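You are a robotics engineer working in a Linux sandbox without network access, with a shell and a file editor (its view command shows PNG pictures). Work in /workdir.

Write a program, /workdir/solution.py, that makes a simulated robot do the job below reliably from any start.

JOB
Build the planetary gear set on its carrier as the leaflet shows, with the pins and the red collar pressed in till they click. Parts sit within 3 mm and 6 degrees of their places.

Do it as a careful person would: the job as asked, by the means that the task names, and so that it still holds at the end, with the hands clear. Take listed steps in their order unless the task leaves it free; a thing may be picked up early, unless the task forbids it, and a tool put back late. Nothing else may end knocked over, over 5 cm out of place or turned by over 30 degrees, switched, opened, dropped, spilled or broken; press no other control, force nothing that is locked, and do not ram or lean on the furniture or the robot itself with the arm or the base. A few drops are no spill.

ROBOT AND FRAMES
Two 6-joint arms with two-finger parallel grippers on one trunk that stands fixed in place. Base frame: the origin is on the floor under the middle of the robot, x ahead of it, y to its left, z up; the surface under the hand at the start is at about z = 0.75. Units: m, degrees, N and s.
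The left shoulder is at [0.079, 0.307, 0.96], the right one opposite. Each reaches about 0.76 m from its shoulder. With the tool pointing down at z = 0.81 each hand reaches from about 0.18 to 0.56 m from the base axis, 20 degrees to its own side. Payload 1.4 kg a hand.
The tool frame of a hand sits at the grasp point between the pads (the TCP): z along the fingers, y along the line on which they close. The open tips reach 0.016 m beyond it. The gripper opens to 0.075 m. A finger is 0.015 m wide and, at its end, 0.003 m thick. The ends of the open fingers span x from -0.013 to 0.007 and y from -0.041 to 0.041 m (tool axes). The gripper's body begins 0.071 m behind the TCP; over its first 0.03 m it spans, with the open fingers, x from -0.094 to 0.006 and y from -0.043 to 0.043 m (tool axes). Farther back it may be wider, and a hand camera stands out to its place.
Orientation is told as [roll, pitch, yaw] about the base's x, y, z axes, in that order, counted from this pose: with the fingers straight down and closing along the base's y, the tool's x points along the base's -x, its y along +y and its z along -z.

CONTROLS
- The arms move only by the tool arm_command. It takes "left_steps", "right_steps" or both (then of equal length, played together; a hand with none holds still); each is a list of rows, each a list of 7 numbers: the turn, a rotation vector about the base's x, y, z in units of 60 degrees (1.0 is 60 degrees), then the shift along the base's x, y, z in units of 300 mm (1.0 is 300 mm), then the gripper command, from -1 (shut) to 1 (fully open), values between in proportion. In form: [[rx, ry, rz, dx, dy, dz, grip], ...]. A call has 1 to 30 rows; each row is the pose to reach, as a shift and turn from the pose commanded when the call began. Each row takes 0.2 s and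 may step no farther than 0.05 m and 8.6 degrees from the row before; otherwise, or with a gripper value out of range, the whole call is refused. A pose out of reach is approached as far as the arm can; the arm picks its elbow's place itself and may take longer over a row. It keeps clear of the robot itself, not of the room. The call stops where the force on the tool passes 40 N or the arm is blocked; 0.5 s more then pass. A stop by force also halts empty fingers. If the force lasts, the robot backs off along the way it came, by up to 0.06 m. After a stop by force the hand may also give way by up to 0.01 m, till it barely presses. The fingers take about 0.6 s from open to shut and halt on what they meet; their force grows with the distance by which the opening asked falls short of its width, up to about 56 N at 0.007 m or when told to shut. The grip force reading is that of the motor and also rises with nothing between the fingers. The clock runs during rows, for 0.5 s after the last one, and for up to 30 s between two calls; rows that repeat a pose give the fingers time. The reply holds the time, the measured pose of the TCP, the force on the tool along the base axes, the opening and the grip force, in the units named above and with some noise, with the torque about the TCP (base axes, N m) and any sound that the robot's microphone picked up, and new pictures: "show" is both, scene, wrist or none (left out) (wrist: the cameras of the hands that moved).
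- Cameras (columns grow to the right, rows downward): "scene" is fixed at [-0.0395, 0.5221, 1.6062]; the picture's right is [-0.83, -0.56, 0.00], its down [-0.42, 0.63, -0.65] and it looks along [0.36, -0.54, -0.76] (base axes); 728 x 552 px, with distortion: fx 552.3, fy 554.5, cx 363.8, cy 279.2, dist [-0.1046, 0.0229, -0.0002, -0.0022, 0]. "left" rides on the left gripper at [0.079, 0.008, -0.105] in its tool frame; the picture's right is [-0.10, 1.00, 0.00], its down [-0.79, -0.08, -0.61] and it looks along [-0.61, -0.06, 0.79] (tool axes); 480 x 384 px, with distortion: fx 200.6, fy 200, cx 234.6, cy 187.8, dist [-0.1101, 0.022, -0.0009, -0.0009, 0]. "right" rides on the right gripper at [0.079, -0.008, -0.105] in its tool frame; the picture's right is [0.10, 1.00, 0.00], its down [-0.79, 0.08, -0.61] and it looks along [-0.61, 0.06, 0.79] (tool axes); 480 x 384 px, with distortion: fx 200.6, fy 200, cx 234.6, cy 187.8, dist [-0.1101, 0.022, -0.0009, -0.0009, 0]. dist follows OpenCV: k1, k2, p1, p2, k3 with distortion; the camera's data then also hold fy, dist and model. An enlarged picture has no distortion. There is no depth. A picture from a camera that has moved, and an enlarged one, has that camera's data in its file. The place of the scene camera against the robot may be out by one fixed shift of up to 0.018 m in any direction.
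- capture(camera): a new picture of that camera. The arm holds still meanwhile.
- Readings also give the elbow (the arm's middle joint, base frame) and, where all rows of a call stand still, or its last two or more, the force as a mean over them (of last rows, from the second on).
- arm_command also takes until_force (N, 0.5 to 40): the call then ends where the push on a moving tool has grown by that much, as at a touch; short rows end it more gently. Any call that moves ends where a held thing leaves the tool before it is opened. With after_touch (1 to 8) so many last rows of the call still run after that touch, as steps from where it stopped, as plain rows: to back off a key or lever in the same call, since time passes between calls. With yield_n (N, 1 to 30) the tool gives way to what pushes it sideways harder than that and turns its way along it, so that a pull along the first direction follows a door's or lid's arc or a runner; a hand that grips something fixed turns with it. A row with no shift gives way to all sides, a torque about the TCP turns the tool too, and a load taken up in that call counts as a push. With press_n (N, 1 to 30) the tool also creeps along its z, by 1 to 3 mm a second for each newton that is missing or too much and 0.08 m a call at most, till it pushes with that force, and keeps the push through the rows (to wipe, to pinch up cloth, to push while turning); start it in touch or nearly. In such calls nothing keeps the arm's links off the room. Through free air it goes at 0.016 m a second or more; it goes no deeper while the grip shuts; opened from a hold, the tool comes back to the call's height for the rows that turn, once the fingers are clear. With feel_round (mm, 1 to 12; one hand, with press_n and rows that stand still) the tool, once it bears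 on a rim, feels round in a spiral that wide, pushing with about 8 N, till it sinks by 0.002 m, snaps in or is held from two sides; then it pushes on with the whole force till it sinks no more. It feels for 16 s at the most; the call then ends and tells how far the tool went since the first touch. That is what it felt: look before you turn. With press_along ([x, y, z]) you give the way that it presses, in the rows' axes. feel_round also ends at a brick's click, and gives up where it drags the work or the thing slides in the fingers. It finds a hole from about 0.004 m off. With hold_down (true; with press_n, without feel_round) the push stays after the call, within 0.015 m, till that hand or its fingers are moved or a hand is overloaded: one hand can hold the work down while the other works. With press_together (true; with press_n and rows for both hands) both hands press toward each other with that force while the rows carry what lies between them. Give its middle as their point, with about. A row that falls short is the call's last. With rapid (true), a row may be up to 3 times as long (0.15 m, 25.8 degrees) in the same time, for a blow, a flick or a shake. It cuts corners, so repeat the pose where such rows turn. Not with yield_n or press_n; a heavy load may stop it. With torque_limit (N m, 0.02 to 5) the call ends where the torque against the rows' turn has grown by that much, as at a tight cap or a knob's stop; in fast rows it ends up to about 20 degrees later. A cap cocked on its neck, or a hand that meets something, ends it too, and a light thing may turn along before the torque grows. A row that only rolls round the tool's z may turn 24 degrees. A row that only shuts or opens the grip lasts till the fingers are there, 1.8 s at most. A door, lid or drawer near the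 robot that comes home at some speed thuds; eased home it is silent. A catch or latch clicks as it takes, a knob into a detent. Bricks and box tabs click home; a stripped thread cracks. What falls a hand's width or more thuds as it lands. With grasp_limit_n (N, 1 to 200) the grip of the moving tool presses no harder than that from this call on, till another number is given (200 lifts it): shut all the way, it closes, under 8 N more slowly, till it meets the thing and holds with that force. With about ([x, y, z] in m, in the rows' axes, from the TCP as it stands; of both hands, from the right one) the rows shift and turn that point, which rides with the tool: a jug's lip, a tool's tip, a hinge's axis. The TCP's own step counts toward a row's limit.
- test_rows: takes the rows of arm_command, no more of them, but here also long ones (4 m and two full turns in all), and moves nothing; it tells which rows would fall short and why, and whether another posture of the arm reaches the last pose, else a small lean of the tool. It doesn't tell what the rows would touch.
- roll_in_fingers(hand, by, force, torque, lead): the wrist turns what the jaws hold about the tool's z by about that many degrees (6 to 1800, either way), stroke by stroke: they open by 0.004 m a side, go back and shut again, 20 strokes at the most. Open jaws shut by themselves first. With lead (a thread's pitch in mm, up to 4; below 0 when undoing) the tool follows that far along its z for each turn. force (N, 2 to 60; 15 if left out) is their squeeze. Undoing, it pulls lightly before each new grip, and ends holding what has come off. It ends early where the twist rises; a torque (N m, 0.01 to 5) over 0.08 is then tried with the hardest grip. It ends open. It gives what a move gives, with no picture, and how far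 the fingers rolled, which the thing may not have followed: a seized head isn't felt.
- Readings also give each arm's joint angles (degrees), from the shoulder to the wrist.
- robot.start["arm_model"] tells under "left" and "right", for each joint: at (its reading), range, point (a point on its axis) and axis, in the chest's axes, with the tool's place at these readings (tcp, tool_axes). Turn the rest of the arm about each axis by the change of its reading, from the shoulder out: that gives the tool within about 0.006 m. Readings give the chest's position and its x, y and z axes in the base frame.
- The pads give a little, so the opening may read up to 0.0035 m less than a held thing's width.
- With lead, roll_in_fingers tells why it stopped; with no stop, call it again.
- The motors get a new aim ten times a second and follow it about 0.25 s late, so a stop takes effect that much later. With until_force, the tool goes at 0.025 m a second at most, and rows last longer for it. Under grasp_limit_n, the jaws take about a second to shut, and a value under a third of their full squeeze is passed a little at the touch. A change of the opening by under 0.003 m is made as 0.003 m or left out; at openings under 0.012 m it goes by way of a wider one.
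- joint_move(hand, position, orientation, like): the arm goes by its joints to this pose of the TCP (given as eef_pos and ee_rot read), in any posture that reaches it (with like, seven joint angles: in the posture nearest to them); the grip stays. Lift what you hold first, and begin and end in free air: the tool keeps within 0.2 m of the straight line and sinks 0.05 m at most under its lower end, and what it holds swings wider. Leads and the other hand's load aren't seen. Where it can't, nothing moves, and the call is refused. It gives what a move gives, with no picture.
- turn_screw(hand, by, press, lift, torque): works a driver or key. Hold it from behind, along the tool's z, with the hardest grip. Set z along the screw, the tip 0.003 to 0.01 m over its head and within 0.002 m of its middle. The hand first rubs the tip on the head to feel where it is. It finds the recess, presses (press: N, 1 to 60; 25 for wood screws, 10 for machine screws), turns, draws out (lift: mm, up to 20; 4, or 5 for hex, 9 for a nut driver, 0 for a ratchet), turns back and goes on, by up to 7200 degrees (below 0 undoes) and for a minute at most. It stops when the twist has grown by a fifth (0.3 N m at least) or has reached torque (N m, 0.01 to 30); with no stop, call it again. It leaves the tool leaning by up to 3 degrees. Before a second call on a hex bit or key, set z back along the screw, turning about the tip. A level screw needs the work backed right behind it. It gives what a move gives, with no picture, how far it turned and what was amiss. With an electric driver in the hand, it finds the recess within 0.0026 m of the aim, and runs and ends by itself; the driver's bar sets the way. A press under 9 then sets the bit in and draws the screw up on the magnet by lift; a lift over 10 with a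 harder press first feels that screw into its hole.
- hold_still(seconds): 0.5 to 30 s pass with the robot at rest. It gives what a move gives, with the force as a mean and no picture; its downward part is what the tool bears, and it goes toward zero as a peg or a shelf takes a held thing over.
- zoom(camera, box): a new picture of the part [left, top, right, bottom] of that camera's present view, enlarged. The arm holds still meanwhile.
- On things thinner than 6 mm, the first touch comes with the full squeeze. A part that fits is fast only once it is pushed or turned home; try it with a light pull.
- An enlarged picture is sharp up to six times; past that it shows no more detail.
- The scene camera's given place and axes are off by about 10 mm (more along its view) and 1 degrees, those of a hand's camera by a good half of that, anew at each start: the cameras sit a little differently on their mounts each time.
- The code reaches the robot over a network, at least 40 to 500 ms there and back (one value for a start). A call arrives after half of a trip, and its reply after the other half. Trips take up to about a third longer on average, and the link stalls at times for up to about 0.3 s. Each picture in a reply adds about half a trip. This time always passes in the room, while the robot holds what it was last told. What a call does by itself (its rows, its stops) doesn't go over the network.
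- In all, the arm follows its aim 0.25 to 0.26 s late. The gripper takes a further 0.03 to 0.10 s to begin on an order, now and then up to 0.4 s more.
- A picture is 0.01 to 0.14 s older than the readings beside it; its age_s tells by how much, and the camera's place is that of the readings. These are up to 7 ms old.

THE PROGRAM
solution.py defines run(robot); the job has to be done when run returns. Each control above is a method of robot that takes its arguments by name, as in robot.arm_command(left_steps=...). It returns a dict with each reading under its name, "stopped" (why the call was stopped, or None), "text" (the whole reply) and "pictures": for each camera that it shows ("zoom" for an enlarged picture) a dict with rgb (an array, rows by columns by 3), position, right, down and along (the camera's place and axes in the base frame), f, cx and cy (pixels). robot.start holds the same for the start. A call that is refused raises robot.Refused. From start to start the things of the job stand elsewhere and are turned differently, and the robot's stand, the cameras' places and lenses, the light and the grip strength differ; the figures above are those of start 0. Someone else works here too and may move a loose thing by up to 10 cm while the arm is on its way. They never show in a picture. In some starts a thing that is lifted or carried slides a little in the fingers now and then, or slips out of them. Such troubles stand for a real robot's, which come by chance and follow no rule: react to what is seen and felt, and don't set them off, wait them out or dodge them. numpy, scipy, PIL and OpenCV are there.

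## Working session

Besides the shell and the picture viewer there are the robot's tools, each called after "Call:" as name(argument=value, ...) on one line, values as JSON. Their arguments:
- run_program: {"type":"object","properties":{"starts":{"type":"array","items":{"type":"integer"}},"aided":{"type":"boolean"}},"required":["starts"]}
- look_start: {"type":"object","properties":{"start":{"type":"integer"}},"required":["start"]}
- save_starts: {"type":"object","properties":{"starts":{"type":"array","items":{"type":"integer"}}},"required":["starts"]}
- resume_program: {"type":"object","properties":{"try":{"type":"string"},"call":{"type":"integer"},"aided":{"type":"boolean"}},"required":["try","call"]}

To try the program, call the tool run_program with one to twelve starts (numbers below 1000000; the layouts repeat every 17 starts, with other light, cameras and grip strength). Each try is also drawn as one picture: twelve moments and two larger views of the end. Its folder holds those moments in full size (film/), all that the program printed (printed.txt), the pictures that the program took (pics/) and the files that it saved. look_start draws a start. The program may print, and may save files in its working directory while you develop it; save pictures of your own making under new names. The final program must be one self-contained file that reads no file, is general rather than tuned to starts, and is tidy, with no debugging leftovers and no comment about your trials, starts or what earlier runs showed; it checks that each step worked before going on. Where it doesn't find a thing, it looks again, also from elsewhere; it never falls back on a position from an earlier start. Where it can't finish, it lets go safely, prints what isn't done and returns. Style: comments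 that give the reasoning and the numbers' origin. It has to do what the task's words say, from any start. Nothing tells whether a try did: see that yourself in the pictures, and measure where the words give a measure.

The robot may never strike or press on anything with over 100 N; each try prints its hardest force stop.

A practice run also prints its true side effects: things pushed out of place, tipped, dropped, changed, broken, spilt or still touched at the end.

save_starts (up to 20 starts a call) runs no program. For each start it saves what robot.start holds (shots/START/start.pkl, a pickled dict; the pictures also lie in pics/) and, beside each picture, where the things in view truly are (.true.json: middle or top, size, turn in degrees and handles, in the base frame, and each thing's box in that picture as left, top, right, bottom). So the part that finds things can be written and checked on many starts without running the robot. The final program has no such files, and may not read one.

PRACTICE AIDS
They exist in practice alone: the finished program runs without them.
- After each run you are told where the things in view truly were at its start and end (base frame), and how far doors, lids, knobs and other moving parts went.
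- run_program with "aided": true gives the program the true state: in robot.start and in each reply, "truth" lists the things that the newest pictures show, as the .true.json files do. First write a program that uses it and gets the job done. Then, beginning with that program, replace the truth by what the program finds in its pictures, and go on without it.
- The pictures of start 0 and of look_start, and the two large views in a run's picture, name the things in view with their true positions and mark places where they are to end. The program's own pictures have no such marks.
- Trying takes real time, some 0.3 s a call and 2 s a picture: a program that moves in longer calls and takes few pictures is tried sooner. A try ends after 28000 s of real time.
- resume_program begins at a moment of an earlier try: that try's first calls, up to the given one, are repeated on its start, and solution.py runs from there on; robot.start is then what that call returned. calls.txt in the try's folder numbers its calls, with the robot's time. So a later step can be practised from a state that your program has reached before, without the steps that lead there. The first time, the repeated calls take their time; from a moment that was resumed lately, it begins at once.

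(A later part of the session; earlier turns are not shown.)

```bash
cd /workdir && cat src/m3*.py src/m4*.py
```

```text
# -------------------------------------------------------------------- vision
#
# A thing is known by its edges. Each row of an edge table holds a point, the edge's direction
# there, the way from its inner to its outer side, and the mix of red, green and blue in which the
# inner side is the brighter one (all zero where that depends on the background).

LIGHT = np.array([1, 1, 1]) / 3
WARM = np.array([0.7, 0.3, -1.0])           # brass and yellow against steel
RED = np.array([1.0, -0.8, -0.2])
EITHER = np.zeros(3)


def project(lens, seen):
    """Pixels of points given in the camera's axes."""
    depth = np.maximum(seen[..., 2], 1.0)
    x, y = seen[..., 0] / depth, seen[..., 1] / depth
    if lens.get('dist') is not None:
        k1, k2, p1, p2, k3 = lens['dist']
        r = np.minimum(x * x + y * y, 4)    # the polynomial means nothing outside the picture
        gain = 1 + r * (k1 + r * (k2 + r * k3))
        x, y = (x * gain + 2 * p1 * x * y + p2 * (r + 2 * x * x),
                y * gain + p1 * (r + 2 * y * y) + 2 * p2 * x * y)
    return np.stack([lens['f'] * x + lens['cx'], lens.get('fy', lens['f']) * y + lens['cy']], -1)


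class View:
    """A picture of a hand's camera. Its pose follows that hand's present calibration."""

    def __init__(self, picture, hand, target):
        self.lens, self.hand, self.target = picture, hand, target
        self.q, self.gap = hand.q.copy(), hand.gap
        self.rgb = cv2.GaussianBlur(picture['rgb'].astype(np.float32), (0, 0), 0.7)
        self.refresh()

    def refresh(self):
        self.tool = self.hand.tool(self.q)
        self.pose = self.hand.camera(self.q)
        self.eye, self.to_camera = place_of(self.pose), inv(self.pose)

    def pixels(self, points):
        return project(self.lens, apply(self.to_camera, points))

    def inside(self, pixels, border=3):
        size = np.array(self.rgb.shape[1::-1])
        return ((pixels >= border) & (pixels < size - border)).all(-1)

    def behind_fingers(self, points, margin=1.0):
        """Which points a finger hides. Each is a wedge, bounded by five planes in tool axes."""
        points, eye = apply(inv(self.tool), points), place_of(self.hand.mount())
        hidden = False
        for side in (-1, 1):
            normals = np.array([X, Z, [-1, 0, 1.1], -side * Y, [0, side, 0.28]])
            offsets = np.array([6.5, 16, 24, -self.gap / 2, self.gap / 2 + 7.5]) + margin
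            slack, rate = offsets - points @ normals.T, (eye - points) @ normals.T
            hit = slack / np.where(abs(rate) < 1e-9, 1e-9, rate)
            enter = np.where(rate < 0, hit, 0).max(-1).clip(0)
            hidden = hidden | (enter < np.where(rate >= 0, hit, 1).min(-1).clip(max=1))
        return hidden

    def sample(self, pixels):
        grid = pixels.astype(np.float32).reshape(len(pixels), -1, 2)
        colours = cv2.remap(self.rgb, grid, None, cv2.INTER_LINEAR, borderMode=cv2.BORDER_REPLICATE)
        return colours.reshape(pixels.shape[:-1] + (3,))


def edge_rows(points, along, outward, colour):
    return np.hstack([np.broadcast_to(part, points.shape)
                      for part in (points, along, outward, colour)])


def arc(radius, z, count, colour, centre=(0, 0), span=(0, 2 * np.pi)):
    angle = span[0] + (np.arange(count) + 0.5) / count * (span[1] - span[0])
    return edge_rows(radius * heading(angle) + [centre[0], centre[1], z],
                     heading(angle + np.pi / 2), heading(angle), colour)


def segment(a, b, count, outward, colour):
    a, b = np.array(a, float), np.array(b, float)
    share = (np.arange(count)[:, None] + 0.5) / count
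    return edge_rows(a + share * (b - a), unit(b - a), outward, colour)


def flanks(radius, low, high, count, eye, colour):
    """The two outlines of a cylinder round the z axis."""
    bearing = np.arctan2(eye[1], eye[0])
    half = np.arccos(min(1, radius / max(norm(eye[:2]), 1e-6)))
    count = int(count * norm(unit(eye)[:2]) + 0.5)
    return np.vstack([segment(radius * out + low * Z, radius * out + high * Z, count, out, colour)
                      for out in heading(bearing + np.array([-half, half]))])


def bore(radius, top, chamfer, count, eye, centre=(0, 0)):
    """The dark mouth of a bore: the foot of its chamfer where that shows, else the rim."""
    foot = arc(radius, top - chamfer, count, -LIGHT, centre)
    shows = ((Z - foot[:, 6:9]) * (eye - foot[:, :3])).sum(1) > 0
    return np.where(shows[:, None], foot, arc(radius + chamfer, top, count, -LIGHT, centre))


def silhouette(profile, count, eye, colour):
    """Outline of a turned, convex body; profile lists its (radius, z) corners from the bottom up.
    A corner is on the outline where one face beside it is turned to the eye and the other not."""
    faces = unit(np.diff([(0, profile[0][1]), *profile, (0, profile[-1][1])], axis=0))
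    parts = []
    for k, (radius, z) in enumerate(profile):
        rim = arc(radius, z, count, colour)
        below, above = (rim[:, 6:9] * dz - Z * dr for dr, dz in faces[k:k + 2])
        ray = eye - rim[:, :3]
        rim[:, 6:9] = unit(below + above)
        parts.append(rim[(below * ray).sum(1) * (above * ray).sum(1) < 0])
        if k and profile[k - 1][0] == radius:
            low = profile[k - 1][1]
            parts.append(flanks(radius, low, z, int((z - low) / 2), eye, colour))
    return np.vstack(parts)


def behind_cylinder(points, eye, radius, low, high):
    """Which points a cylinder round the z axis hides from the eye."""
    ray = eye - points
    ends = np.sort((np.array([low, high]) - points[..., 2:]) / (ray[..., 2:] + 1e-9)).clip(0, 1)
    nearest = -(points * ray)[..., :2].sum(-1) / (norm(ray[..., :2]) ** 2 + 1e-9)
    nearest = nearest.clip(ends[..., 0], ends[..., 1])[..., None]
    return (ends[..., 1] > ends[..., 0]) & (norm((points + nearest * ray)[..., :2]) < radius)


def trace(view, edges, pose, reach):
    """Looks across each edge for the nearest clear step in the picture.
    Gives the pixels found, the edges' normals there and the steps' strength from 0 to 1."""
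    pixel = view.pixels(apply(pose, edges[:, :3]))
    along = unit(view.pixels(apply(pose, edges[:, :3] + 0.1 * edges[:, 3:6])) - pixel)
    outward = view.pixels(apply(pose, edges[:, :3] + 0.1 * edges[:, 6:9])) - pixel
    normal = along[:, ::-1] * [1, -1]
    normal *= np.where((normal * outward).sum(1) < 0, -1, 1)[:, None]
    offsets = np.arange(-reach - 1, reach + 1.01, 0.5)
    across = pixel[:, None] + offsets[:, None] * normal[:, None]
    profile = sum(view.sample(across + k * along[:, None]) for k in (-1, 0, 1)) / 3
    steps, offsets = profile[:, :-2] - profile[:, 2:], offsets[1:-1]
    step = np.where(edges[:, 9:].any(1)[:, None], (steps * edges[:, None, 9:]).sum(2),
                    norm(steps) / np.sqrt(3))
    peak = (step[:, 1:-1] >= step[:, :-2]) & (step[:, 1:-1] > step[:, 2:])
    merit = peak * np.sqrt(step[:, 1:-1].clip(0)) * np.exp(-(offsets[1:-1] / reach) ** 2 / 1.3)
    best, row = merit.argmax(1) + 1, np.arange(len(edges))
    a, b, c = step[row, best - 1], step[row, best], step[row, best + 1]
    offset = offsets[best] + 0.25 * (a - c) / np.minimum(a - 2 * b + c, -1e-6)
    # Steps under 2 grey levels a pixel are grain; from 10 on they count in full.
    strength = np.where(merit.max(1) > 0, ((b - 2) / 8).clip(0, 1), 0)
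    return pixel + offset[:, None] * normal, normal, strength


class Fit:
    """A pose found in a picture. support is the share of the visible edges that agree with it."""

    def __init__(self, view, pose, edges, agree):
        self.view, self.pose, self.edges, self.agree = view, pose, edges, agree
        self.seen = view.to_camera @ pose   # which a later calibration leaves unchanged
        self.support = agree.sum() / max(len(agree), 12)


def belief_of(shifts, turns, frame=np.eye(4)):
    """Weights of a pose that may be off by these mm and degrees along and about a frame's axes."""
    doubt = np.r_[np.ones(3) * shifts, np.ones(3) * turns * DEG]
    axes = np.kron(np.eye(2), frame[:3, :3]) / doubt
    return axes @ axes.T


def refine(view, outline, pose, belief, prior=None, reaches=(6, 4, 3, 2, 2)):
    """Moves a pose until the edges that outline(pose) gives lie on the picture's, while belief
    draws it to the prior pose. Blur and glare shift all edges of one colour in or out by some
    tenths of a millimetre, so that swell is fitted too."""
    prior, swell = pose if prior is None else prior, np.zeros(3)
    belief = block_diag(belief, np.eye(3) / 0.25 ** 2)
    detail = view.lens['f'] / norm(place_of(pose) - view.eye)          # pixels to a millimetre
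    for reach in np.rint(np.array(reaches) * max(1, detail / 3)):
        plain = outline(pose)
        if len(plain) < 6:
            return Fit(view, pose, plain, np.zeros(len(plain)))
        kind = np.eye(3)[np.rint(plain[:, 9:].sum(1)).astype(int)]
        edges = plain.copy()
        for step in range(3):
            edges[:, :3] = plain[:, :3] + (kind @ swell)[:, None] * plain[:, 6:9]
            if step == 0:
                found, normal, strength = trace(view, edges, pose, reach)
            points = apply(pose, edges[:, :3])
            pixel = view.pixels(points)
            miss = ((found - pixel) * normal).sum(1)
            slope = np.stack([((view.pixels(points + 0.01 * e) - pixel) * normal).sum(1) / 0.01
                              for e in (X, Y, Z)], 1)
            outward = (slope @ pose[:3, :3] * edges[:, 6:9]).sum(1)
            slope = np.c_[slope, np.cross(points - place_of(pose), slope), kind * outward[:, None]]
            # Neighbouring points err alike, so each counts as good to one pixel only.
            weighted = slope.T * strength / (1 + (miss / (0.3 * reach)) ** 2)
            pull = weighted @ miss + belief @ np.r_[change(pose, prior), -swell]
            update = np.linalg.solve(weighted @ slope + belief, pull)
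            pose, swell = moved(pose, update[:6]), swell + update[6:]
        agree = strength * (abs(miss) < max(1, 0.35 * detail))
    return Fit(view, pose, edges, agree)


def search(view, outline, poses, reach, level=False, count=1):
    """Slides the edges of each pose up to reach across the picture, in a level plane or in one
    that faces the camera. Gives the best places as (score from 0 to 1, pose)."""
    tables = [outline(pose) for pose in poses]
    if min(map(len, tables)) < 6:
        return []
    middle = apply(poses[0], tables[0][:, :3]).mean(0)
    normal = Z if level else unit(view.eye - middle)
    first = X if level else unit(np.cross(view.pose[:3, 1], normal))
    axes = np.array([first, np.cross(normal, first)])
    cell = max(0.4, reach / 190)

    def flatten(points):
        ray = points - view.eye
        onto = view.eye + ray * ((middle - view.eye) @ normal / (ray @ normal))[:, None]
        return (onto - middle) @ axes.T / cell

    half = int(max(abs(flatten(apply(T, E[:, :3]))).max() for T, E in zip(poses, tables))) + 2
    span = int(reach / cell)
    ticks = np.arange(-span - half, span + half + 1) * cell
    pixels = view.pixels(middle + np.stack(np.meshgrid(ticks, ticks), -1) @ axes)
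    patch = cv2.GaussianBlur(view.sample(pixels), (0, 0), 1.3)
    seen = view.inside(pixels)[..., None]
    fields, scores = {}, []
    for pose, edges in zip(poses, tables):
        spot = flatten(apply(pose, edges[:, :3]))
        across = unit(flatten(apply(pose, edges[:, :3] + 0.1 * edges[:, 3:6])) - spot)[:, ::-1]
        across *= [1, -1]
        outward = flatten(apply(pose, edges[:, :3] + 0.1 * edges[:, 6:9])) - spot
        across *= -np.sign((across * outward).sum(1))[:, None]
        score = 0
        for colour in np.unique(edges[:, 9:], axis=0):
            signed, rows = colour.any(), (edges[:, 9:] == colour).all(1)
            if tuple(colour) not in fields:
                grey = patch @ (colour if signed else LIGHT).astype(np.float32)
                slope = np.dstack([cv2.Sobel(grey, -1, 1, 0), cv2.Sobel(grey, -1, 0, 1)])
                slope *= seen / (norm(slope)[..., None] + 16)   # strong and faint edges count alike
                fields[tuple(colour)] = slope if signed else doubled(slope)
            kernel = np.zeros((2 * half + 1, 2 * half + 1, 2), np.float32)
            column, row = (spot[rows].round().astype(int) + half).T
            np.add.at(kernel, (row, column), across[rows] if signed else doubled(across[rows]))
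            score = score + cv2.matchTemplate(fields[tuple(colour)], kernel, cv2.TM_CCORR)
        scores.append(score / len(edges))
    best, which, found = np.max(scores, 0), np.argmax(scores, 0), []
    for _ in range(count):
        row, column = np.unravel_index(best.argmax(), best.shape)
        offset = (np.array([column, row]) - span) * cell @ axes
        found.append((best[row, column], shift(offset) @ poses[which[row, column]]))
        cv2.circle(best, (int(column), int(row)), int(min(reach / 4, 12) / cell), -1.0, -1)
    return found


def doubled(v):
    """Vectors at twice their angle, which makes opposite slopes the same."""
    x, y = v[..., 0], v[..., 1]
    return np.stack([x * x - y * y, 2 * x * y], -1) / (norm(v)[..., None] + 1e-6)


# --------------------------------------------------------------------- parts
#
# Sizes are those of the set, measured in enlarged pictures. The gears have module 2.5, with 12,
# 16 and 40 teeth. A part's frame has z along its axis and its origin in the lower face; that of
# the carrier lies in the top of the disc.

DISC = 32.0                                 # top of the carrier's disc above the bench
ORBIT = 35.0                                # from the post to each pin: half of 2.5 * (12 + 16)
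HOLES = ORBIT * heading(np.arange(4) * np.pi / 2)


class Shape:
    """A kind of part.

    edges(eye, up) gives its edge table, solids the cylinders (radius, from z, to z) that enclose
    it, and teeth their number with the radius and height of a circle that runs over their ends.
    hold tells what width the fingers close on, and how far their lowest corners go ahead of the
    part's axis and above its lower face. weight is in N, reckoned for steel.
    """

    def __init__(self, name, edges, solids, hold=(0, 0, 0), weight=0, teeth=None, hollow=0):
        self.name, self.edges, self.solids = name, edges, solids
        self.hold, self.weight, self.teeth, self.hollow = hold, weight, teeth, hollow
        self.radius, self.height = solids[0][0], solids[-1][2]
        self.size = max(self.radius, self.height / 2)

    def seen_from(self, eye, pose):
        return self.edges(apply(inv(pose), eye), pose[2, :3])


def carrier_edges(eye, up):
    notch, parts = 4.47 * DEG, []
    for angle in np.arange(16) * np.pi / 8:
        land = (angle + notch + 0.01, angle + np.pi / 8 - notch - 0.01)
        parts += [arc(63.6, 0, 5, LIGHT, span=land),
                  arc(60, 0, 3, LIGHT, span=(angle - notch + 0.015, angle + notch - 0.015))]
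        for side in (-1, 1):
            out = heading(angle + side * notch)
            parts.append(segment(60.6 * out, 63 * out, 2, side * np.cross(out, Z), LIGHT))
    flat = np.vstack(parts + [arc(7, 0, 20, -LIGHT, hole) for hole in HOLES])
    return np.vstack([flat[~behind_cylinder(flat[:, :3], eye, 9, 0.5, 36)],
                      arc(4.8, 35.1, 24, LIGHT), flanks(8, 3, 22, 10, eye, EITHER),
                      flanks(6, 28, 33, 3, eye, EITHER)])


def pin_edges(eye, up):
    """The light comes from above: it shows a standing pin's end, and a lying pin's upper side."""
    profile = [(5, 0), (6, 1), (6, 34.5), (4.5, 36)]
    socket = arc(2, 36, 12 * (unit(eye - 36 * Z)[2] > 0.5), -LIGHT)
    if abs(up[2]) > 0.7:
        face = arc(*profile[-1 if up[2] > 0 else 0], 24, LIGHT)
        edges = silhouette(profile, 24, eye, EITHER)
        return np.vstack([edges[abs(edges[:, 2] - face[0, 2]) > 0.1], face, socket])
    edges = [flanks(6, 2, 34, 12, eye, LIGHT), socket]
    for (radius, z), out in zip(profile, (-Z, -Z, Z, Z)):
        facing = unit(eye - z * Z) @ out
        # The rim of an end shows until the chamfer hides it; that of the chamfer shows as a step
        # only from along the pin.
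        if facing > -0.5 if radius < 6 else abs(facing) > 0.75 or facing <= -0.5:
            rim = arc(radius, z, 32, LIGHT)
            rim = rim[(rim[:, 6:9] @ up > 0.2) & (rim[:, 6:9] @ unit(eye * [1, 1, 0]) > 0.2)]
            beyond = unit(out - 0.7 * np.sign(facing) * rim[:, 6:9])
            edges.append(edge_rows(rim[:, :3], rim[:, 3:6], beyond, LIGHT))
    return np.vstack(edges)


def socket_end(view, pose):
    """Which end of a pin has the socket that the leaflet shows on top: 1 for the upper end of this
    pose, -1 for the other, 0 if this view doesn't tell. The plain end varies in grey by under 3 %,
    the other by over 9 %, except from straight ahead, where the socket's wall doesn't show."""
    facing = unit(view.eye - apply(pose, 18 * Z)) @ pose[:3, 2]
    face = np.vstack([arc(radius, 36 * (facing > 0), 16, LIGHT) for radius in (0.8, 1.5, 2.6)])
    grey = np.log(view.sample(view.pixels(apply(pose, face[:, :3]))).mean(-1) + 20)
    dbg.log('socket', facing, grey.std())  #D
    plain = grey.std() < 0.04 and abs(facing) < 0.95
    return np.sign(facing) * (abs(facing) > 0.5) * (-1 if plain else grey.std() > 0.08)


def bearing_edges(eye, up):
    return np.vstack([arc(16.5, 4, 48, LIGHT), bore(8.3, 4, 0.4, 28, eye)])


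def sun_edges(eye, up):
    root = arc(17.1, 16.5, 48, LIGHT)
    return np.vstack([root[~behind_cylinder(root[:, :3], eye, 13, 17, 22)],
                      arc(9.9, 22, 32, WARM), arc(8.15, 22, 32, -LIGHT)])


def pinion_edges(eye, up):
    return np.vstack([arc(11.9, 20, 48, LIGHT), arc(8.2, 20, 32, WARM), bore(6.15, 20, 1, 32, eye)])


def ring_edges(eye, up):
    return np.vstack([arc(58.7, 20, 100, EITHER), arc(53, 20, 100, -LIGHT)])


def star_edges(eye, up):
    parts = [arc(13.6, 5, 32, -LIGHT)]
    for k, hole in enumerate(HOLES):
        angle = k * np.pi / 2
        parts += [arc(6.6, 5, 16, -LIGHT, hole),
                  arc(11, 5, 14, LIGHT, hole, (angle - np.pi / 2, angle + np.pi / 2))]
    return np.vstack(parts)


def collar_edges(eye, up):
    return silhouette([(16.6, 0), (18.1, 1.5), (18.1, 10.5), (16.6, 12)], 56, eye, RED)


CARRIER = Shape('carrier', carrier_edges, [(64, -DISC, 0), (8, 0, 26), (6, 26, 35)])
PIN = Shape('pin', pin_edges, [(6, 0, 36)], (12, 4.5, 16), 0.3)
BEARING = Shape('bearing', bearing_edges, [(16.5, 0, 4)], (33, 4, -2.5), 0.2)
SUN = Shape('centre gear', sun_edges, [(22, 0, 16.5), (12.4, 16.5, 22)], (43, 7, 4), 1.4,
            teeth=(16, 18.7, 16.2))
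PINION = Shape('pinion', pinion_edges, [(16.5, 0, 20)], (32, 7, 7), 0.8, teeth=(12, 13.5, 19.5))
RING = Shape('ring gear', ring_edges, [(59, 0, 20)], (13, 13, 6), 4.6,
             teeth=(40, 51.5, 19.5), hollow=47.5)
STAR = Shape('star plate', star_edges, [(46, 0, 5)], (40, 3, -1), 1.0)
COLLAR = Shape('collar', collar_edges, [(18, 0, 12)], (36, 5, 2), 0.3)


class Part:
    def __init__(self, shape, pose):
        self.shape, self.pose = shape, pose
        self.seat = None                    # its place on the carrier, once it is in it
        self.studied_by = None              # the side whose camera has had a close look at it
        self.doubts = 0                     # close looks in a row that left something open
        self.moves = 0                      # how often it has been put down on the bench
        self.failures = []                  # tool poses in which a grasp has failed

    @property
    def middle(self):
        return apply(self.pose, self.shape.height / 2 * Z)

    @property
    def stands(self):
        return self.pose[2, 2] > 0.8

    @property
    def lies(self):
        return abs(self.pose[2, 2]) < 0.6

    def flipped(self):
        return self.pose @ shift(self.shape.height * Z) @ spin(0, np.pi)

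    def rims(self):
        """For each solid, points round its two ends."""
        return [apply(self.pose, np.vstack([arc(radius, z, 24, EITHER)[:, :3] for z in ends]))
                for radius, *ends in self.shape.solids]

    def hides(self, points, eye):
        back = inv(self.pose)
        points, eye = apply(back, points), apply(back, eye)
        hidden = np.any([behind_cylinder(points, eye, radius + 0.6, low + 0.5, high - 0.5)
                         for radius, low, high in self.shape.solids], 0)
        shares = ((np.array([0, self.shape.height]) - points[:, 2:]) / (eye - points)[:, 2:]).clip(0)
        crossings = points[:, None] + shares[..., None] * (eye - points)[:, None]
        return hidden & (norm(crossings[..., :2]).max(1) >= self.shape.hollow)


def hand_hull(opening, camera):
    """Points on the outside of a hand, in tool axes: fingers, body, wrist and camera."""
    depth = np.r_[16:-9:-6, -16:-72:-11]
    stations = [-71, -39, -24, -4, 16]
    back = np.interp(depth, stations, [-94, -75, -50, -26, -6])
    thick = np.interp(depth, stations, [20, 20, 14, 7, 3])
    points = [(x, side * (opening / 2 + y), z)
              for z, x_back, y_out in zip(depth, back, thick)
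              for x in np.linspace(x_back, 6, int((6 - x_back) / (7 if z > -9 else 14)) + 2)
              for y in (0, y_out * (1 if x > -30 else 0.4)) for side in (-1, 1)]
    points += [(x, y, z) for x in np.linspace(-94, 6, 6) for y in np.linspace(-48, 48, 6)
               for z in (-71, -101)]
    points += [(-44 + 45 * np.cos(a), 45 * np.sin(a), z)
               for a in np.arange(8) * np.pi / 4 for z in (-135, -175, -215, -255)]
    cube = np.stack(np.meshgrid(*[[-14, 0, 14]] * 3), -1).reshape(-1, 3)
    return np.vstack([points, apply(camera, cube - 8 * Z)])
```

```bash
cd /workdir && cat src/m5*.py src/m6*.py src/m7*.py
```

```text
# --------------------------------------------------------------------- bench

PLATFORM = np.array([185.0, 440.0, 875.0])  # front, half width and top of the robot's own plate
LOW, TRAY = 22.0, 6.0                       # height of racks and loose things; of the tray's plate
TALL, SLOPE = 290.0, 2.3                    # the leaflet's stand: its height, and rise over run


def behind_platform(points, eye):
    """Which points on the bench the robot's plate hides from an eye above it."""
    share = (PLATFORM[2] - points[..., 2:]) / np.maximum(eye[..., 2:] - points[..., 2:], 1)
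    crossing = points + share.clip(0, 1) * (eye - points)
    return ((np.minimum(crossing[..., 0], points[..., 0] + 25) < PLATFORM[0])
            & (abs(crossing[..., 1]) < PLATFORM[1]))


def disc(radius):
    return cv2.getStructuringElement(cv2.MORPH_ELLIPSE, (2 * radius + 1,) * 2)


def regions(view):
    """Splits a picture at its edges. Gives a picture of how blue each pixel is, and for each large
    region its mask and how mottled it is; both in logarithms, which exposure leaves alone."""
    log = np.log(cv2.GaussianBlur(view.rgb, (0, 0), 1.3) + 20)
    slope = norm(np.dstack([cv2.Sobel(log, -1, 1, 0), cv2.Sobel(log, -1, 0, 1)])) / 8
    labels, _ = ndimage.label(ndimage.binary_opening(slope < 0.04, iterations=2))
    core = labels * (ndimage.distance_transform_edt(labels > 0) > 8)
    grey = log.mean(-1)
    band = abs(cv2.GaussianBlur(grey, (0, 0), 2) - cv2.GaussianBlur(grey, (0, 0), 4))
    large = np.flatnonzero(np.bincount(core.ravel())[1:] > 400) + 1
    return log[..., 2] - log[..., 0], [(labels == k, np.median(band[core == k])) for k in large]


class Bench:
    """The parts that are known, and a map of the heights of everything else."""
    CELL = 2.0

    def __init__(self):
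        x, y = np.meshgrid(np.arange(-100, 1000, self.CELL), np.arange(-720, 780, self.CELL),
                           indexing='ij')
        self.spots = np.dstack([x, y, np.full_like(x, TABLE)])
        self.parts = []
        # Until the bench has been seen, all of it counts as crowded, and its back as tall.
        self.clutter = np.clip((x - 490) * SLOPE, 70, TALL).astype(np.float32)
        self.bare = np.zeros(x.shape, bool)
        self.paper = np.zeros(x.shape, bool)
        self.seen = np.zeros(x.shape, bool)

    def of_kind(self, shape):
        return [part for part in self.parts if part.shape is shape]

    def cells(self, points):
        index = np.rint((points[..., :2] - self.spots[0, 0, :2]) / self.CELL).astype(int)
        return tuple(np.moveaxis(index.clip(0, np.array(self.bare.shape) - 1), -1, 0))

    def footprint(self, points):
        mask = np.zeros(self.bare.shape, np.uint8)
        corners = np.stack(self.cells(points)[::-1], -1).astype(np.int32)
        return cv2.fillConvexPoly(mask, cv2.convexHull(corners), 1) > 0

    def take_in(self, views):
        """Marks what the pictures of one camera show as bare mat and as paper. The mat is mottled
        (0.0035 and more) and paper is not (under 0.002); floor and wood are mottled too, but
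        less blue by 0.2 and more."""
        split = [regions(view) for view in views]
        tint = np.percentile(np.concatenate([blue[mask] for blue, found in split
                                             for mask, mottle in found if mottle > 0.0028]), 85)
        for view, (blue, found) in zip(views, split):
            kinds = np.ones(blue.shape, np.uint8)
            for mask, mottle in found:
                if mottle < 0.0022 and view.rgb[mask].mean() > 90:
                    kinds[mask] = 2
                elif mottle > 0.0028 and abs(np.median(blue[mask]) - tint) < 0.09:
                    kinds[mask & (abs(blue - tint) < 0.17)] = 3
            pixels = view.pixels(self.spots).astype(np.float32)
            kinds = cv2.remap(kinds, pixels, None, cv2.INTER_NEAREST)
            self.seen |= kinds > 0
            self.paper |= kinds == 2
            self.bare |= kinds == 3

    def map_clutter(self):
        """Whatever no picture shows as bare, and is no known part, stands on the bench. Sheets of
        paper lean back from their near edge."""
        taken = ~self.bare
        for part in self.parts:
            if part.shape not in (BEARING, STAR):       # these two lie on a tray, which stays
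                mask = self.footprint(np.vstack(part.rims())).astype(np.uint8)
                taken &= cv2.dilate(mask, disc(5)) == 0
        taken = cv2.morphologyEx(taken.astype(np.uint8), cv2.MORPH_OPEN, disc(3)) > 0
        sheets = cv2.morphologyEx((self.paper & taken).astype(np.uint8), cv2.MORPH_CLOSE, disc(6))
        sheets = cv2.morphologyEx(sheets, cv2.MORPH_OPEN, disc(12))
        sheets = cv2.morphologyEx(sheets, cv2.MORPH_CLOSE, np.ones((1, 75), np.uint8))  # drawings
        sheets = (cv2.dilate(sheets, disc(7)) > 0) & taken
        sheets |= ~self.seen & (self.clutter > 70)
        sheets = ndimage.binary_propagation(sheets, np.outer([0, 1, 1], [0, 1, 0]), taken)
        # The near edge is taken over a width of 120 mm, since a stand's sides are upright.
        behind = np.cumsum(ndimage.maximum_filter1d(sheets, 61), 0) * self.CELL
        self.clutter = np.where(sheets, (behind * SLOPE).clip(LOW, TALL), taken * LOW)
        self.clutter = self.clutter.astype(np.float32)
        for part in self.parts:
            if part.shape in (BEARING, STAR):
                near = norm(self.spots - part.middle) < part.shape.radius + 45
                self.clutter[near & (self.clutter == LOW)] = TRAY

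    def relief(self, without=(), margin=2):
        """A function that tells how far points are above whatever lies within margin of them."""
        height = self.clutter + np.float32(TABLE)
        for part in self.parts:
            if part not in without:
                for rim in part.rims():
                    mask = self.footprint(rim)
                    height[mask] = np.maximum(height[mask], rim[:, 2].max())
        height[(abs(self.spots[..., :2]) < PLATFORM[:2]).all(-1)] = PLATFORM[2]
        height = cv2.dilate(height, disc(int(margin / self.CELL)))
        return lambda points: points[..., 2] - height[self.cells(points)]

    def hidden(self, view, points, without):
        hidden = view.behind_fingers(points) | ~view.inside(view.pixels(points))
        for part in self.parts:
            if part not in without and len(points) and norm(part.middle - points[0]) < 220:
                hidden |= part.hides(points, view.eye)
        return hidden

    def outline(self, view, shape, without=()):
        """A function that gives the edges of a shape which this view would show at a pose."""
        def visible(pose):
            edges = shape.seen_from(view.eye, pose)
            return edges[~self.hidden(view, apply(pose, edges[:, :3]), without)]
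        return visible

    def teeth(self, view, shape, pose, without=()):
        """Gives how clearly a gear's teeth show, from 0 to 1, and its pose turned so that one of
        them points along x. Their ends are brighter than the gaps, which makes a wave."""
        count, radius, z = shape.teeth
        angle = np.arange(count * 8) * np.pi / (4 * count)
        points = apply(pose, radius * heading(angle) + z * Z)
        grey = np.log(view.sample(view.pixels(points)).mean(-1) + 20)
        wave = grey - ndimage.uniform_filter1d(grey, 8, mode='wrap')
        wave *= ~ndimage.maximum_filter1d(self.hidden(view, points, without), 8, mode='wrap')
        phase = wave @ np.exp(1j * count * angle)
        clarity = abs(phase) / np.sqrt((wave @ wave + 0.05) * max(np.count_nonzero(wave), 32) / 2)
        return clarity, pose @ spin(2, np.angle(phase) / count)


# ------------------------------------------------------ moving over the bench

def grid(*axes):
    """All combinations of the values, as one flat array for each axis."""
    return [values.ravel() for values in np.meshgrid(*axes, indexing='ij')]


class Worker(Hand):
    """A hand that knows the bench and what it is holding."""

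    def __init__(self, robot, side, bench):
        super().__init__(robot, side)
        self.bench = bench
        self.outward = np.sign(self.chain.base[1])

    def bearing(self, point):
        return np.arctan2(*(point - self.chain.base)[1::-1])

    def hull(self, opening=None):
        points = hand_hull(self.gap if opening is None else opening, self.mount())
        if self.held:
            points = np.vstack([points, *Part(self.held.shape, self.in_hand).rims()])
        return points

    def raised(self, q, height):
        """Joint angles with the tool lifted to this height, as nearly as the arm can."""
        T = self.tool(q)
        q = self.joints(shift(max(0, height - T[2, 3]) * Z) @ T)
        low = self.chain.low + 2 * DEG
        low[2] = 16 * DEG
        return np.clip(q, low, self.chain.high - 2 * DEG)

    def travel(self, goal):
        """Goes to a pose by the joints, over everything in the way but no higher than need be,
        so that a part that is lost hasn't far to fall."""
        above, hull = self.bench.relief([self.held], margin=10), self.hull()
        ends = np.array([self.q, self.joints(goal)])
        lowest, best = self.tool(ends)[:, 2, 3].min(), None
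        for height in lowest + np.r_[0:100:10, 100:301:25]:
            first, last = (self.raised(q, height) for q in ends)
            across = np.linspace(first, last, int(abs(last - first).max() / (2 * DEG)) + 2)
            room = above(apply(self.tool(across), hull)).min()
            if best is None or room > best[0] + 1:
                best = room, across
            if room >= 10:
                break
        self.lead = np.zeros(6)
        self.follow([*best[1][::3], best[1][-1], ends[1]])
        dbg.log('   travel', self.side, dbg.d6(goal, self.tool()), self.force)  #D
        # Friction leaves the arm up to 3 N and 12 mm off its goal.
        if self.stopped or norm(self.force + self.load * Z) > 8:
            raise Trouble('the %s hand met something on its way' % self.side)
        if abs(self.q - ends[1]).max() > 2 * DEG:
            self.aim = self.command_for(self.q)     # the robot's command was not the one meant
            self.follow([ends[1]])

    def park(self):
        goal = tool_pose([270, 430 * self.outward, 970], 30 * DEG * self.outward, 15 * DEG)
        if norm(place_of(goal) - place_of(self.tool())) > 40:
            self.travel(goal)

    def viewpoints(self, point, distance, sides=(Z,)):
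        """Free poses from which the camera sees a point ahead of the fingers; first those that
        are near, and that look from one of these sides."""
        yaw, lean, side, stretch = grid(np.arange(-120, 121, 20) * DEG, np.arange(-10, 56, 8) * DEG,
                                        [-0.4, 0, 0.4], [1, 1.25, 1.6, 2])
        T = tool_pose(np.zeros(3), yaw + self.bearing(point), lean)
        # 0.45 up in the picture is midway between its upper border and the fingertips.
        ray = unit(np.c_[side, np.full_like(side, -0.45), np.ones_like(side)])
        seen = apply(self.mount(), ray * (distance * stretch)[:, None])
        T[:, :3, 3] = point - np.einsum('nij,nj->ni', T[:, :3, :3], seen)
        eye = place_of(T @ self.mount())
        usable = (self.leeway(T) > 4 * DEG) & ~behind_platform(point, eye - 40 * X)
        T, eye, stretch, side = T[usable], eye[usable], stretch[usable], side[usable]
        above = self.bench.relief([self.held], margin=16)
        sight = point + np.linspace(0.25, 1, 8)[:, None] * (eye - point)[:, None]
        free = above(apply(T, self.hull())).min(1) > 20
        askew = np.arccos((unit(eye - point) @ np.transpose(sides)).max(1).clip(max=1))
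        cost = (askew / (22 * DEG)) ** 2 + 5 * np.log(stretch)
        cost += abs(side) + norm(self.joints(T) - self.q) / 2 + 10 * (above(sight).min(1) < -10)
        return T[free][np.argsort(cost[free])]

    def inspect(self, point, radius, distance, choice=0, sides=(Z,)):
        """Goes to where a point is seen well and takes a picture; None if there is no such place.
        A higher choice looks from another side."""
        poses = self.viewpoints(point, distance, sides)
        if not len(poses):
            return None
        self.travel(spread_out(poses[:60], self.joints(poses[:60]), choice + 1)[-1])
        return self.look(point, radius)


def spread_out(things, places, count):
    """The first thing, and then each time the one farthest from those already chosen."""
    chosen = [0]
    while len(chosen) < count:
        chosen.append(norm(places[:, None] - places[chosen]).min(1).argmax())
    return things[chosen]


# ------------------------------------------------------- survey and calibration

# How many of each there are, in the order in which they are told apart: the later ones have
# plain outlines that pieces of the earlier ones share.
SET = {RING: 1, STAR: 1, SUN: 1, COLLAR: 1, PINION: 4, BEARING: 1, PIN: 4}


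def on_bench(place, yaw=0.0, height=0.0):
    return upright([place[0], place[1], TABLE + height], yaw)


def resting_poses(shape, place):
    """The ways in which a part lies at a place when it is left alone."""
    if shape is PIN:
        lying = shift(6 * Z) @ spin(1, np.pi / 2) @ shift(-18 * Z)
        return [on_bench(place, yaw) @ lying for yaw in np.arange(0, 180, 12) * DEG]
    if shape is STAR:
        return [on_bench(place, yaw, 9) for yaw in np.arange(0, 90, 6) * DEG]
    return [on_bench(place, 0, 9 if shape is BEARING else 0)]


def resting_belief(shape, reach):
    """Thin parts lie on rails, or aslant beside one; the others flat on the bench."""
    if shape in (BEARING, STAR):
        return belief_of([reach, reach, 6], 12)
    return belief_of([reach, reach, 2], [1.5, 1.5, 12])


def examine(bench, view, shape, pose, belief, without=(), prior=None):
    """Fits a shape near a pose; None unless the picture bears it out."""
    fit = refine(view, bench.outline(view, shape, without), pose, belief, prior)
    dbg.LAST = fit  #D
    fit.share = fit.agree.sum() / len(shape.seen_from(view.eye, fit.pose))
    fit.toothed = False
    if shape.teeth:
        clarity, turned = bench.teeth(view, shape, fit.pose, without)
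        if clarity > 0.48:                  # gears give over 0.53, things like them under 0.42
            fit.toothed, fit.pose = True, turned
    # The ring is dark on a dark mat, so it is known mainly by its teeth.
    needed = 0.25 if shape is RING else 0.5
    return fit if fit.support > needed and fit.share > needed / 2 else None


def locate(bench, view, part, poses, reach, belief):
    """Finds a known part within reach of one of these poses, of which the first is expected."""
    found = search(view, bench.outline(view, part.shape, [part]), poses, reach, count=3)
    fits = [examine(bench, view, part.shape, pose, belief, [part], poses[0]) for _, pose in found]
    return max(filter(None, fits), key=lambda fit: fit.share, default=None)


def discover(bench, shape, views, reach, poses_at=resting_poses, shunned=()):
    """Adds the parts of this kind that the pictures show and that are not known yet."""
    fits = []
    for view in views:
        found = search(view, lambda pose: shape.seen_from(view.eye, pose),
                       poses_at(shape, view.target), reach, level=True, count=SET[shape] + 1)
        for score, pose in found:
            if score > (0.25 if shape.teeth else 0.5 if shape is STAR else 0.68):
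                fit = examine(bench, view, shape, pose, resting_belief(shape, 5), bench.parts)
                if fit and (fit.toothed if shape.teeth else fit.share > 0.6):
                    fits.append(fit)
    for fit in sorted(fits, key=lambda fit: -fit.share):
        part = Part(shape, fit.pose)
        known = any(norm((other.middle - part.middle)[:2]) < max(other.shape.radius, 10) + 2
                    for other in bench.parts)
        known |= any(norm((place - part.middle)[:2]) < 10 for place in shunned)
        drawn = bench.clutter[bench.cells(part.middle)] > 3 * LOW and not bench.bare[
            norm(bench.spots - part.middle) < shape.radius + 20].any()
        if not known and not drawn and len(bench.of_kind(shape)) < SET[shape]:
            bench.parts.append(part)


def sweep(hand, offset=0):
    """Overlapping pictures of this hand's half of the bench, as far as either arm reaches."""
    views = []
    rows = (70, 230, 390) if hand.outward > 0 else (-90, -240, -390)
    for k, y in enumerate(rows):
        for x in (260, 410, 560, 710)[::(-1) ** k]:
            view = hand.inspect(np.array([x - offset, y + offset, TABLE + 10]), 120, 300)
            if view:
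                views.append(view)
    hand.park()
    return views


def find_carrier(bench, view, place, reach, yaws):
    outline = bench.outline(view, CARRIER, bench.parts)
    poses = [on_bench(place, yaw, DISC) for yaw in yaws]
    fits = [refine(view, outline, pose, belief_of(30, 6), reaches=(10, 6, 4, 3, 2, 2))
            for score, pose in search(view, outline, poses, reach, level=True) if score > 0.2]
    return fits[0] if fits and fits[0].support > 0.6 and len(fits[0].edges) > 120 else None


def calibrate(hands, fits, carrier):
    """Sets the hands' errors and the carrier's place so that all pictures show it there, level."""
    # Likely sizes of the errors, from the task's description of arms and cameras.
    likely = np.r_[[0.7 * DEG] * 3, [3 * DEG] * 3, [10] * 3, [6] * 3, [0.5 * DEG] * 3, [0.3] * 3]
    noise = np.r_[[0.5] * 3, [0.2 * DEG] * 3]

    def misses(x):
        pose, out = on_bench(x[:2], x[2] * DEG, DISC), [x[3:]]
        for hand, scaled in zip(hands, x[3:].reshape(len(hands), -1)):
            own = [fit for fit in fits if fit.view.hand is hand]
            cameras = hand.camera(np.reshape([fit.view.q for fit in own], (-1, 6)), scaled * likely)
            out += [change(pose, camera @ fit.seen) / noise for camera, fit in zip(cameras, own)]
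        return np.concatenate(out)

    start = np.concatenate([carrier.pose[:2, 3], [yaw_of(carrier.pose) / DEG]]
                           + [hand.errors / likely for hand in hands])
    result = least_squares(misses, start, loss='soft_l1', f_scale=2, max_nfev=25)
    carrier.pose = on_bench(result.x[:2], result.x[2] * DEG, DISC)
    for hand, scaled in zip(hands, result.x[3:].reshape(len(hands), -1)):
        hand.errors = scaled * likely


def set_up(hands, bench, carrier):
    """Each hand looks at the carrier from well spread postures and is calibrated on it."""
    fits = []
    for hand in hands:
        poses = hand.viewpoints(place_of(carrier.pose), 220)
        poses = poses[:max(12, len(poses) * 2 // 3)]
        for k, pose in enumerate(spread_out(poses, hand.joints(poses), 8)):
            hand.travel(pose)
            view = hand.look(place_of(carrier.pose), 85 if k else 105)
            yaws = yaw_of(carrier.pose) + np.arange(-8, 9, 4) * DEG
            fit = find_carrier(bench, view, place_of(carrier.pose), 50, yaws)
            if fit:
                fits.append(fit)
                if k in (0, 3):
                    calibrate(hands, fits, carrier)
        calibrate(hands, fits, carrier)
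        hand.park()


def survey(hands, bench):
    """Finds the carrier, calibrates the hands on it, and then finds the parts. Gives the carrier."""
    views, fits = [], []
    for hand in hands:
        hand.park()
    for offset in (0, 75):
        for hand in hands:
            views += sweep(hand, offset)
        fits = [find_carrier(bench, view, view.target, 130, np.arange(-45, 45, 7.5) * DEG)
                for view in views if abs(view.target[1]) < 260]
        fits = [fit for fit in fits if fit]
        if fits:
            break
    else:
        raise Trouble('the carrier was not found')
    best = max(fits, key=lambda fit: fit.agree.sum()).pose
    carrier = Part(CARRIER, on_bench(place_of(best), yaw_of(best), DISC))
    bench.parts.append(carrier)
    set_up(hands, bench, carrier)
    for view in views:
        view.refresh()
    for hand in hands:
        bench.take_in([view for view in views if view.hand is hand])
    bench.map_clutter()
    for shape in SET:
        discover(bench, shape, views, 170)
    bench.map_clutter()
    return carrier
```

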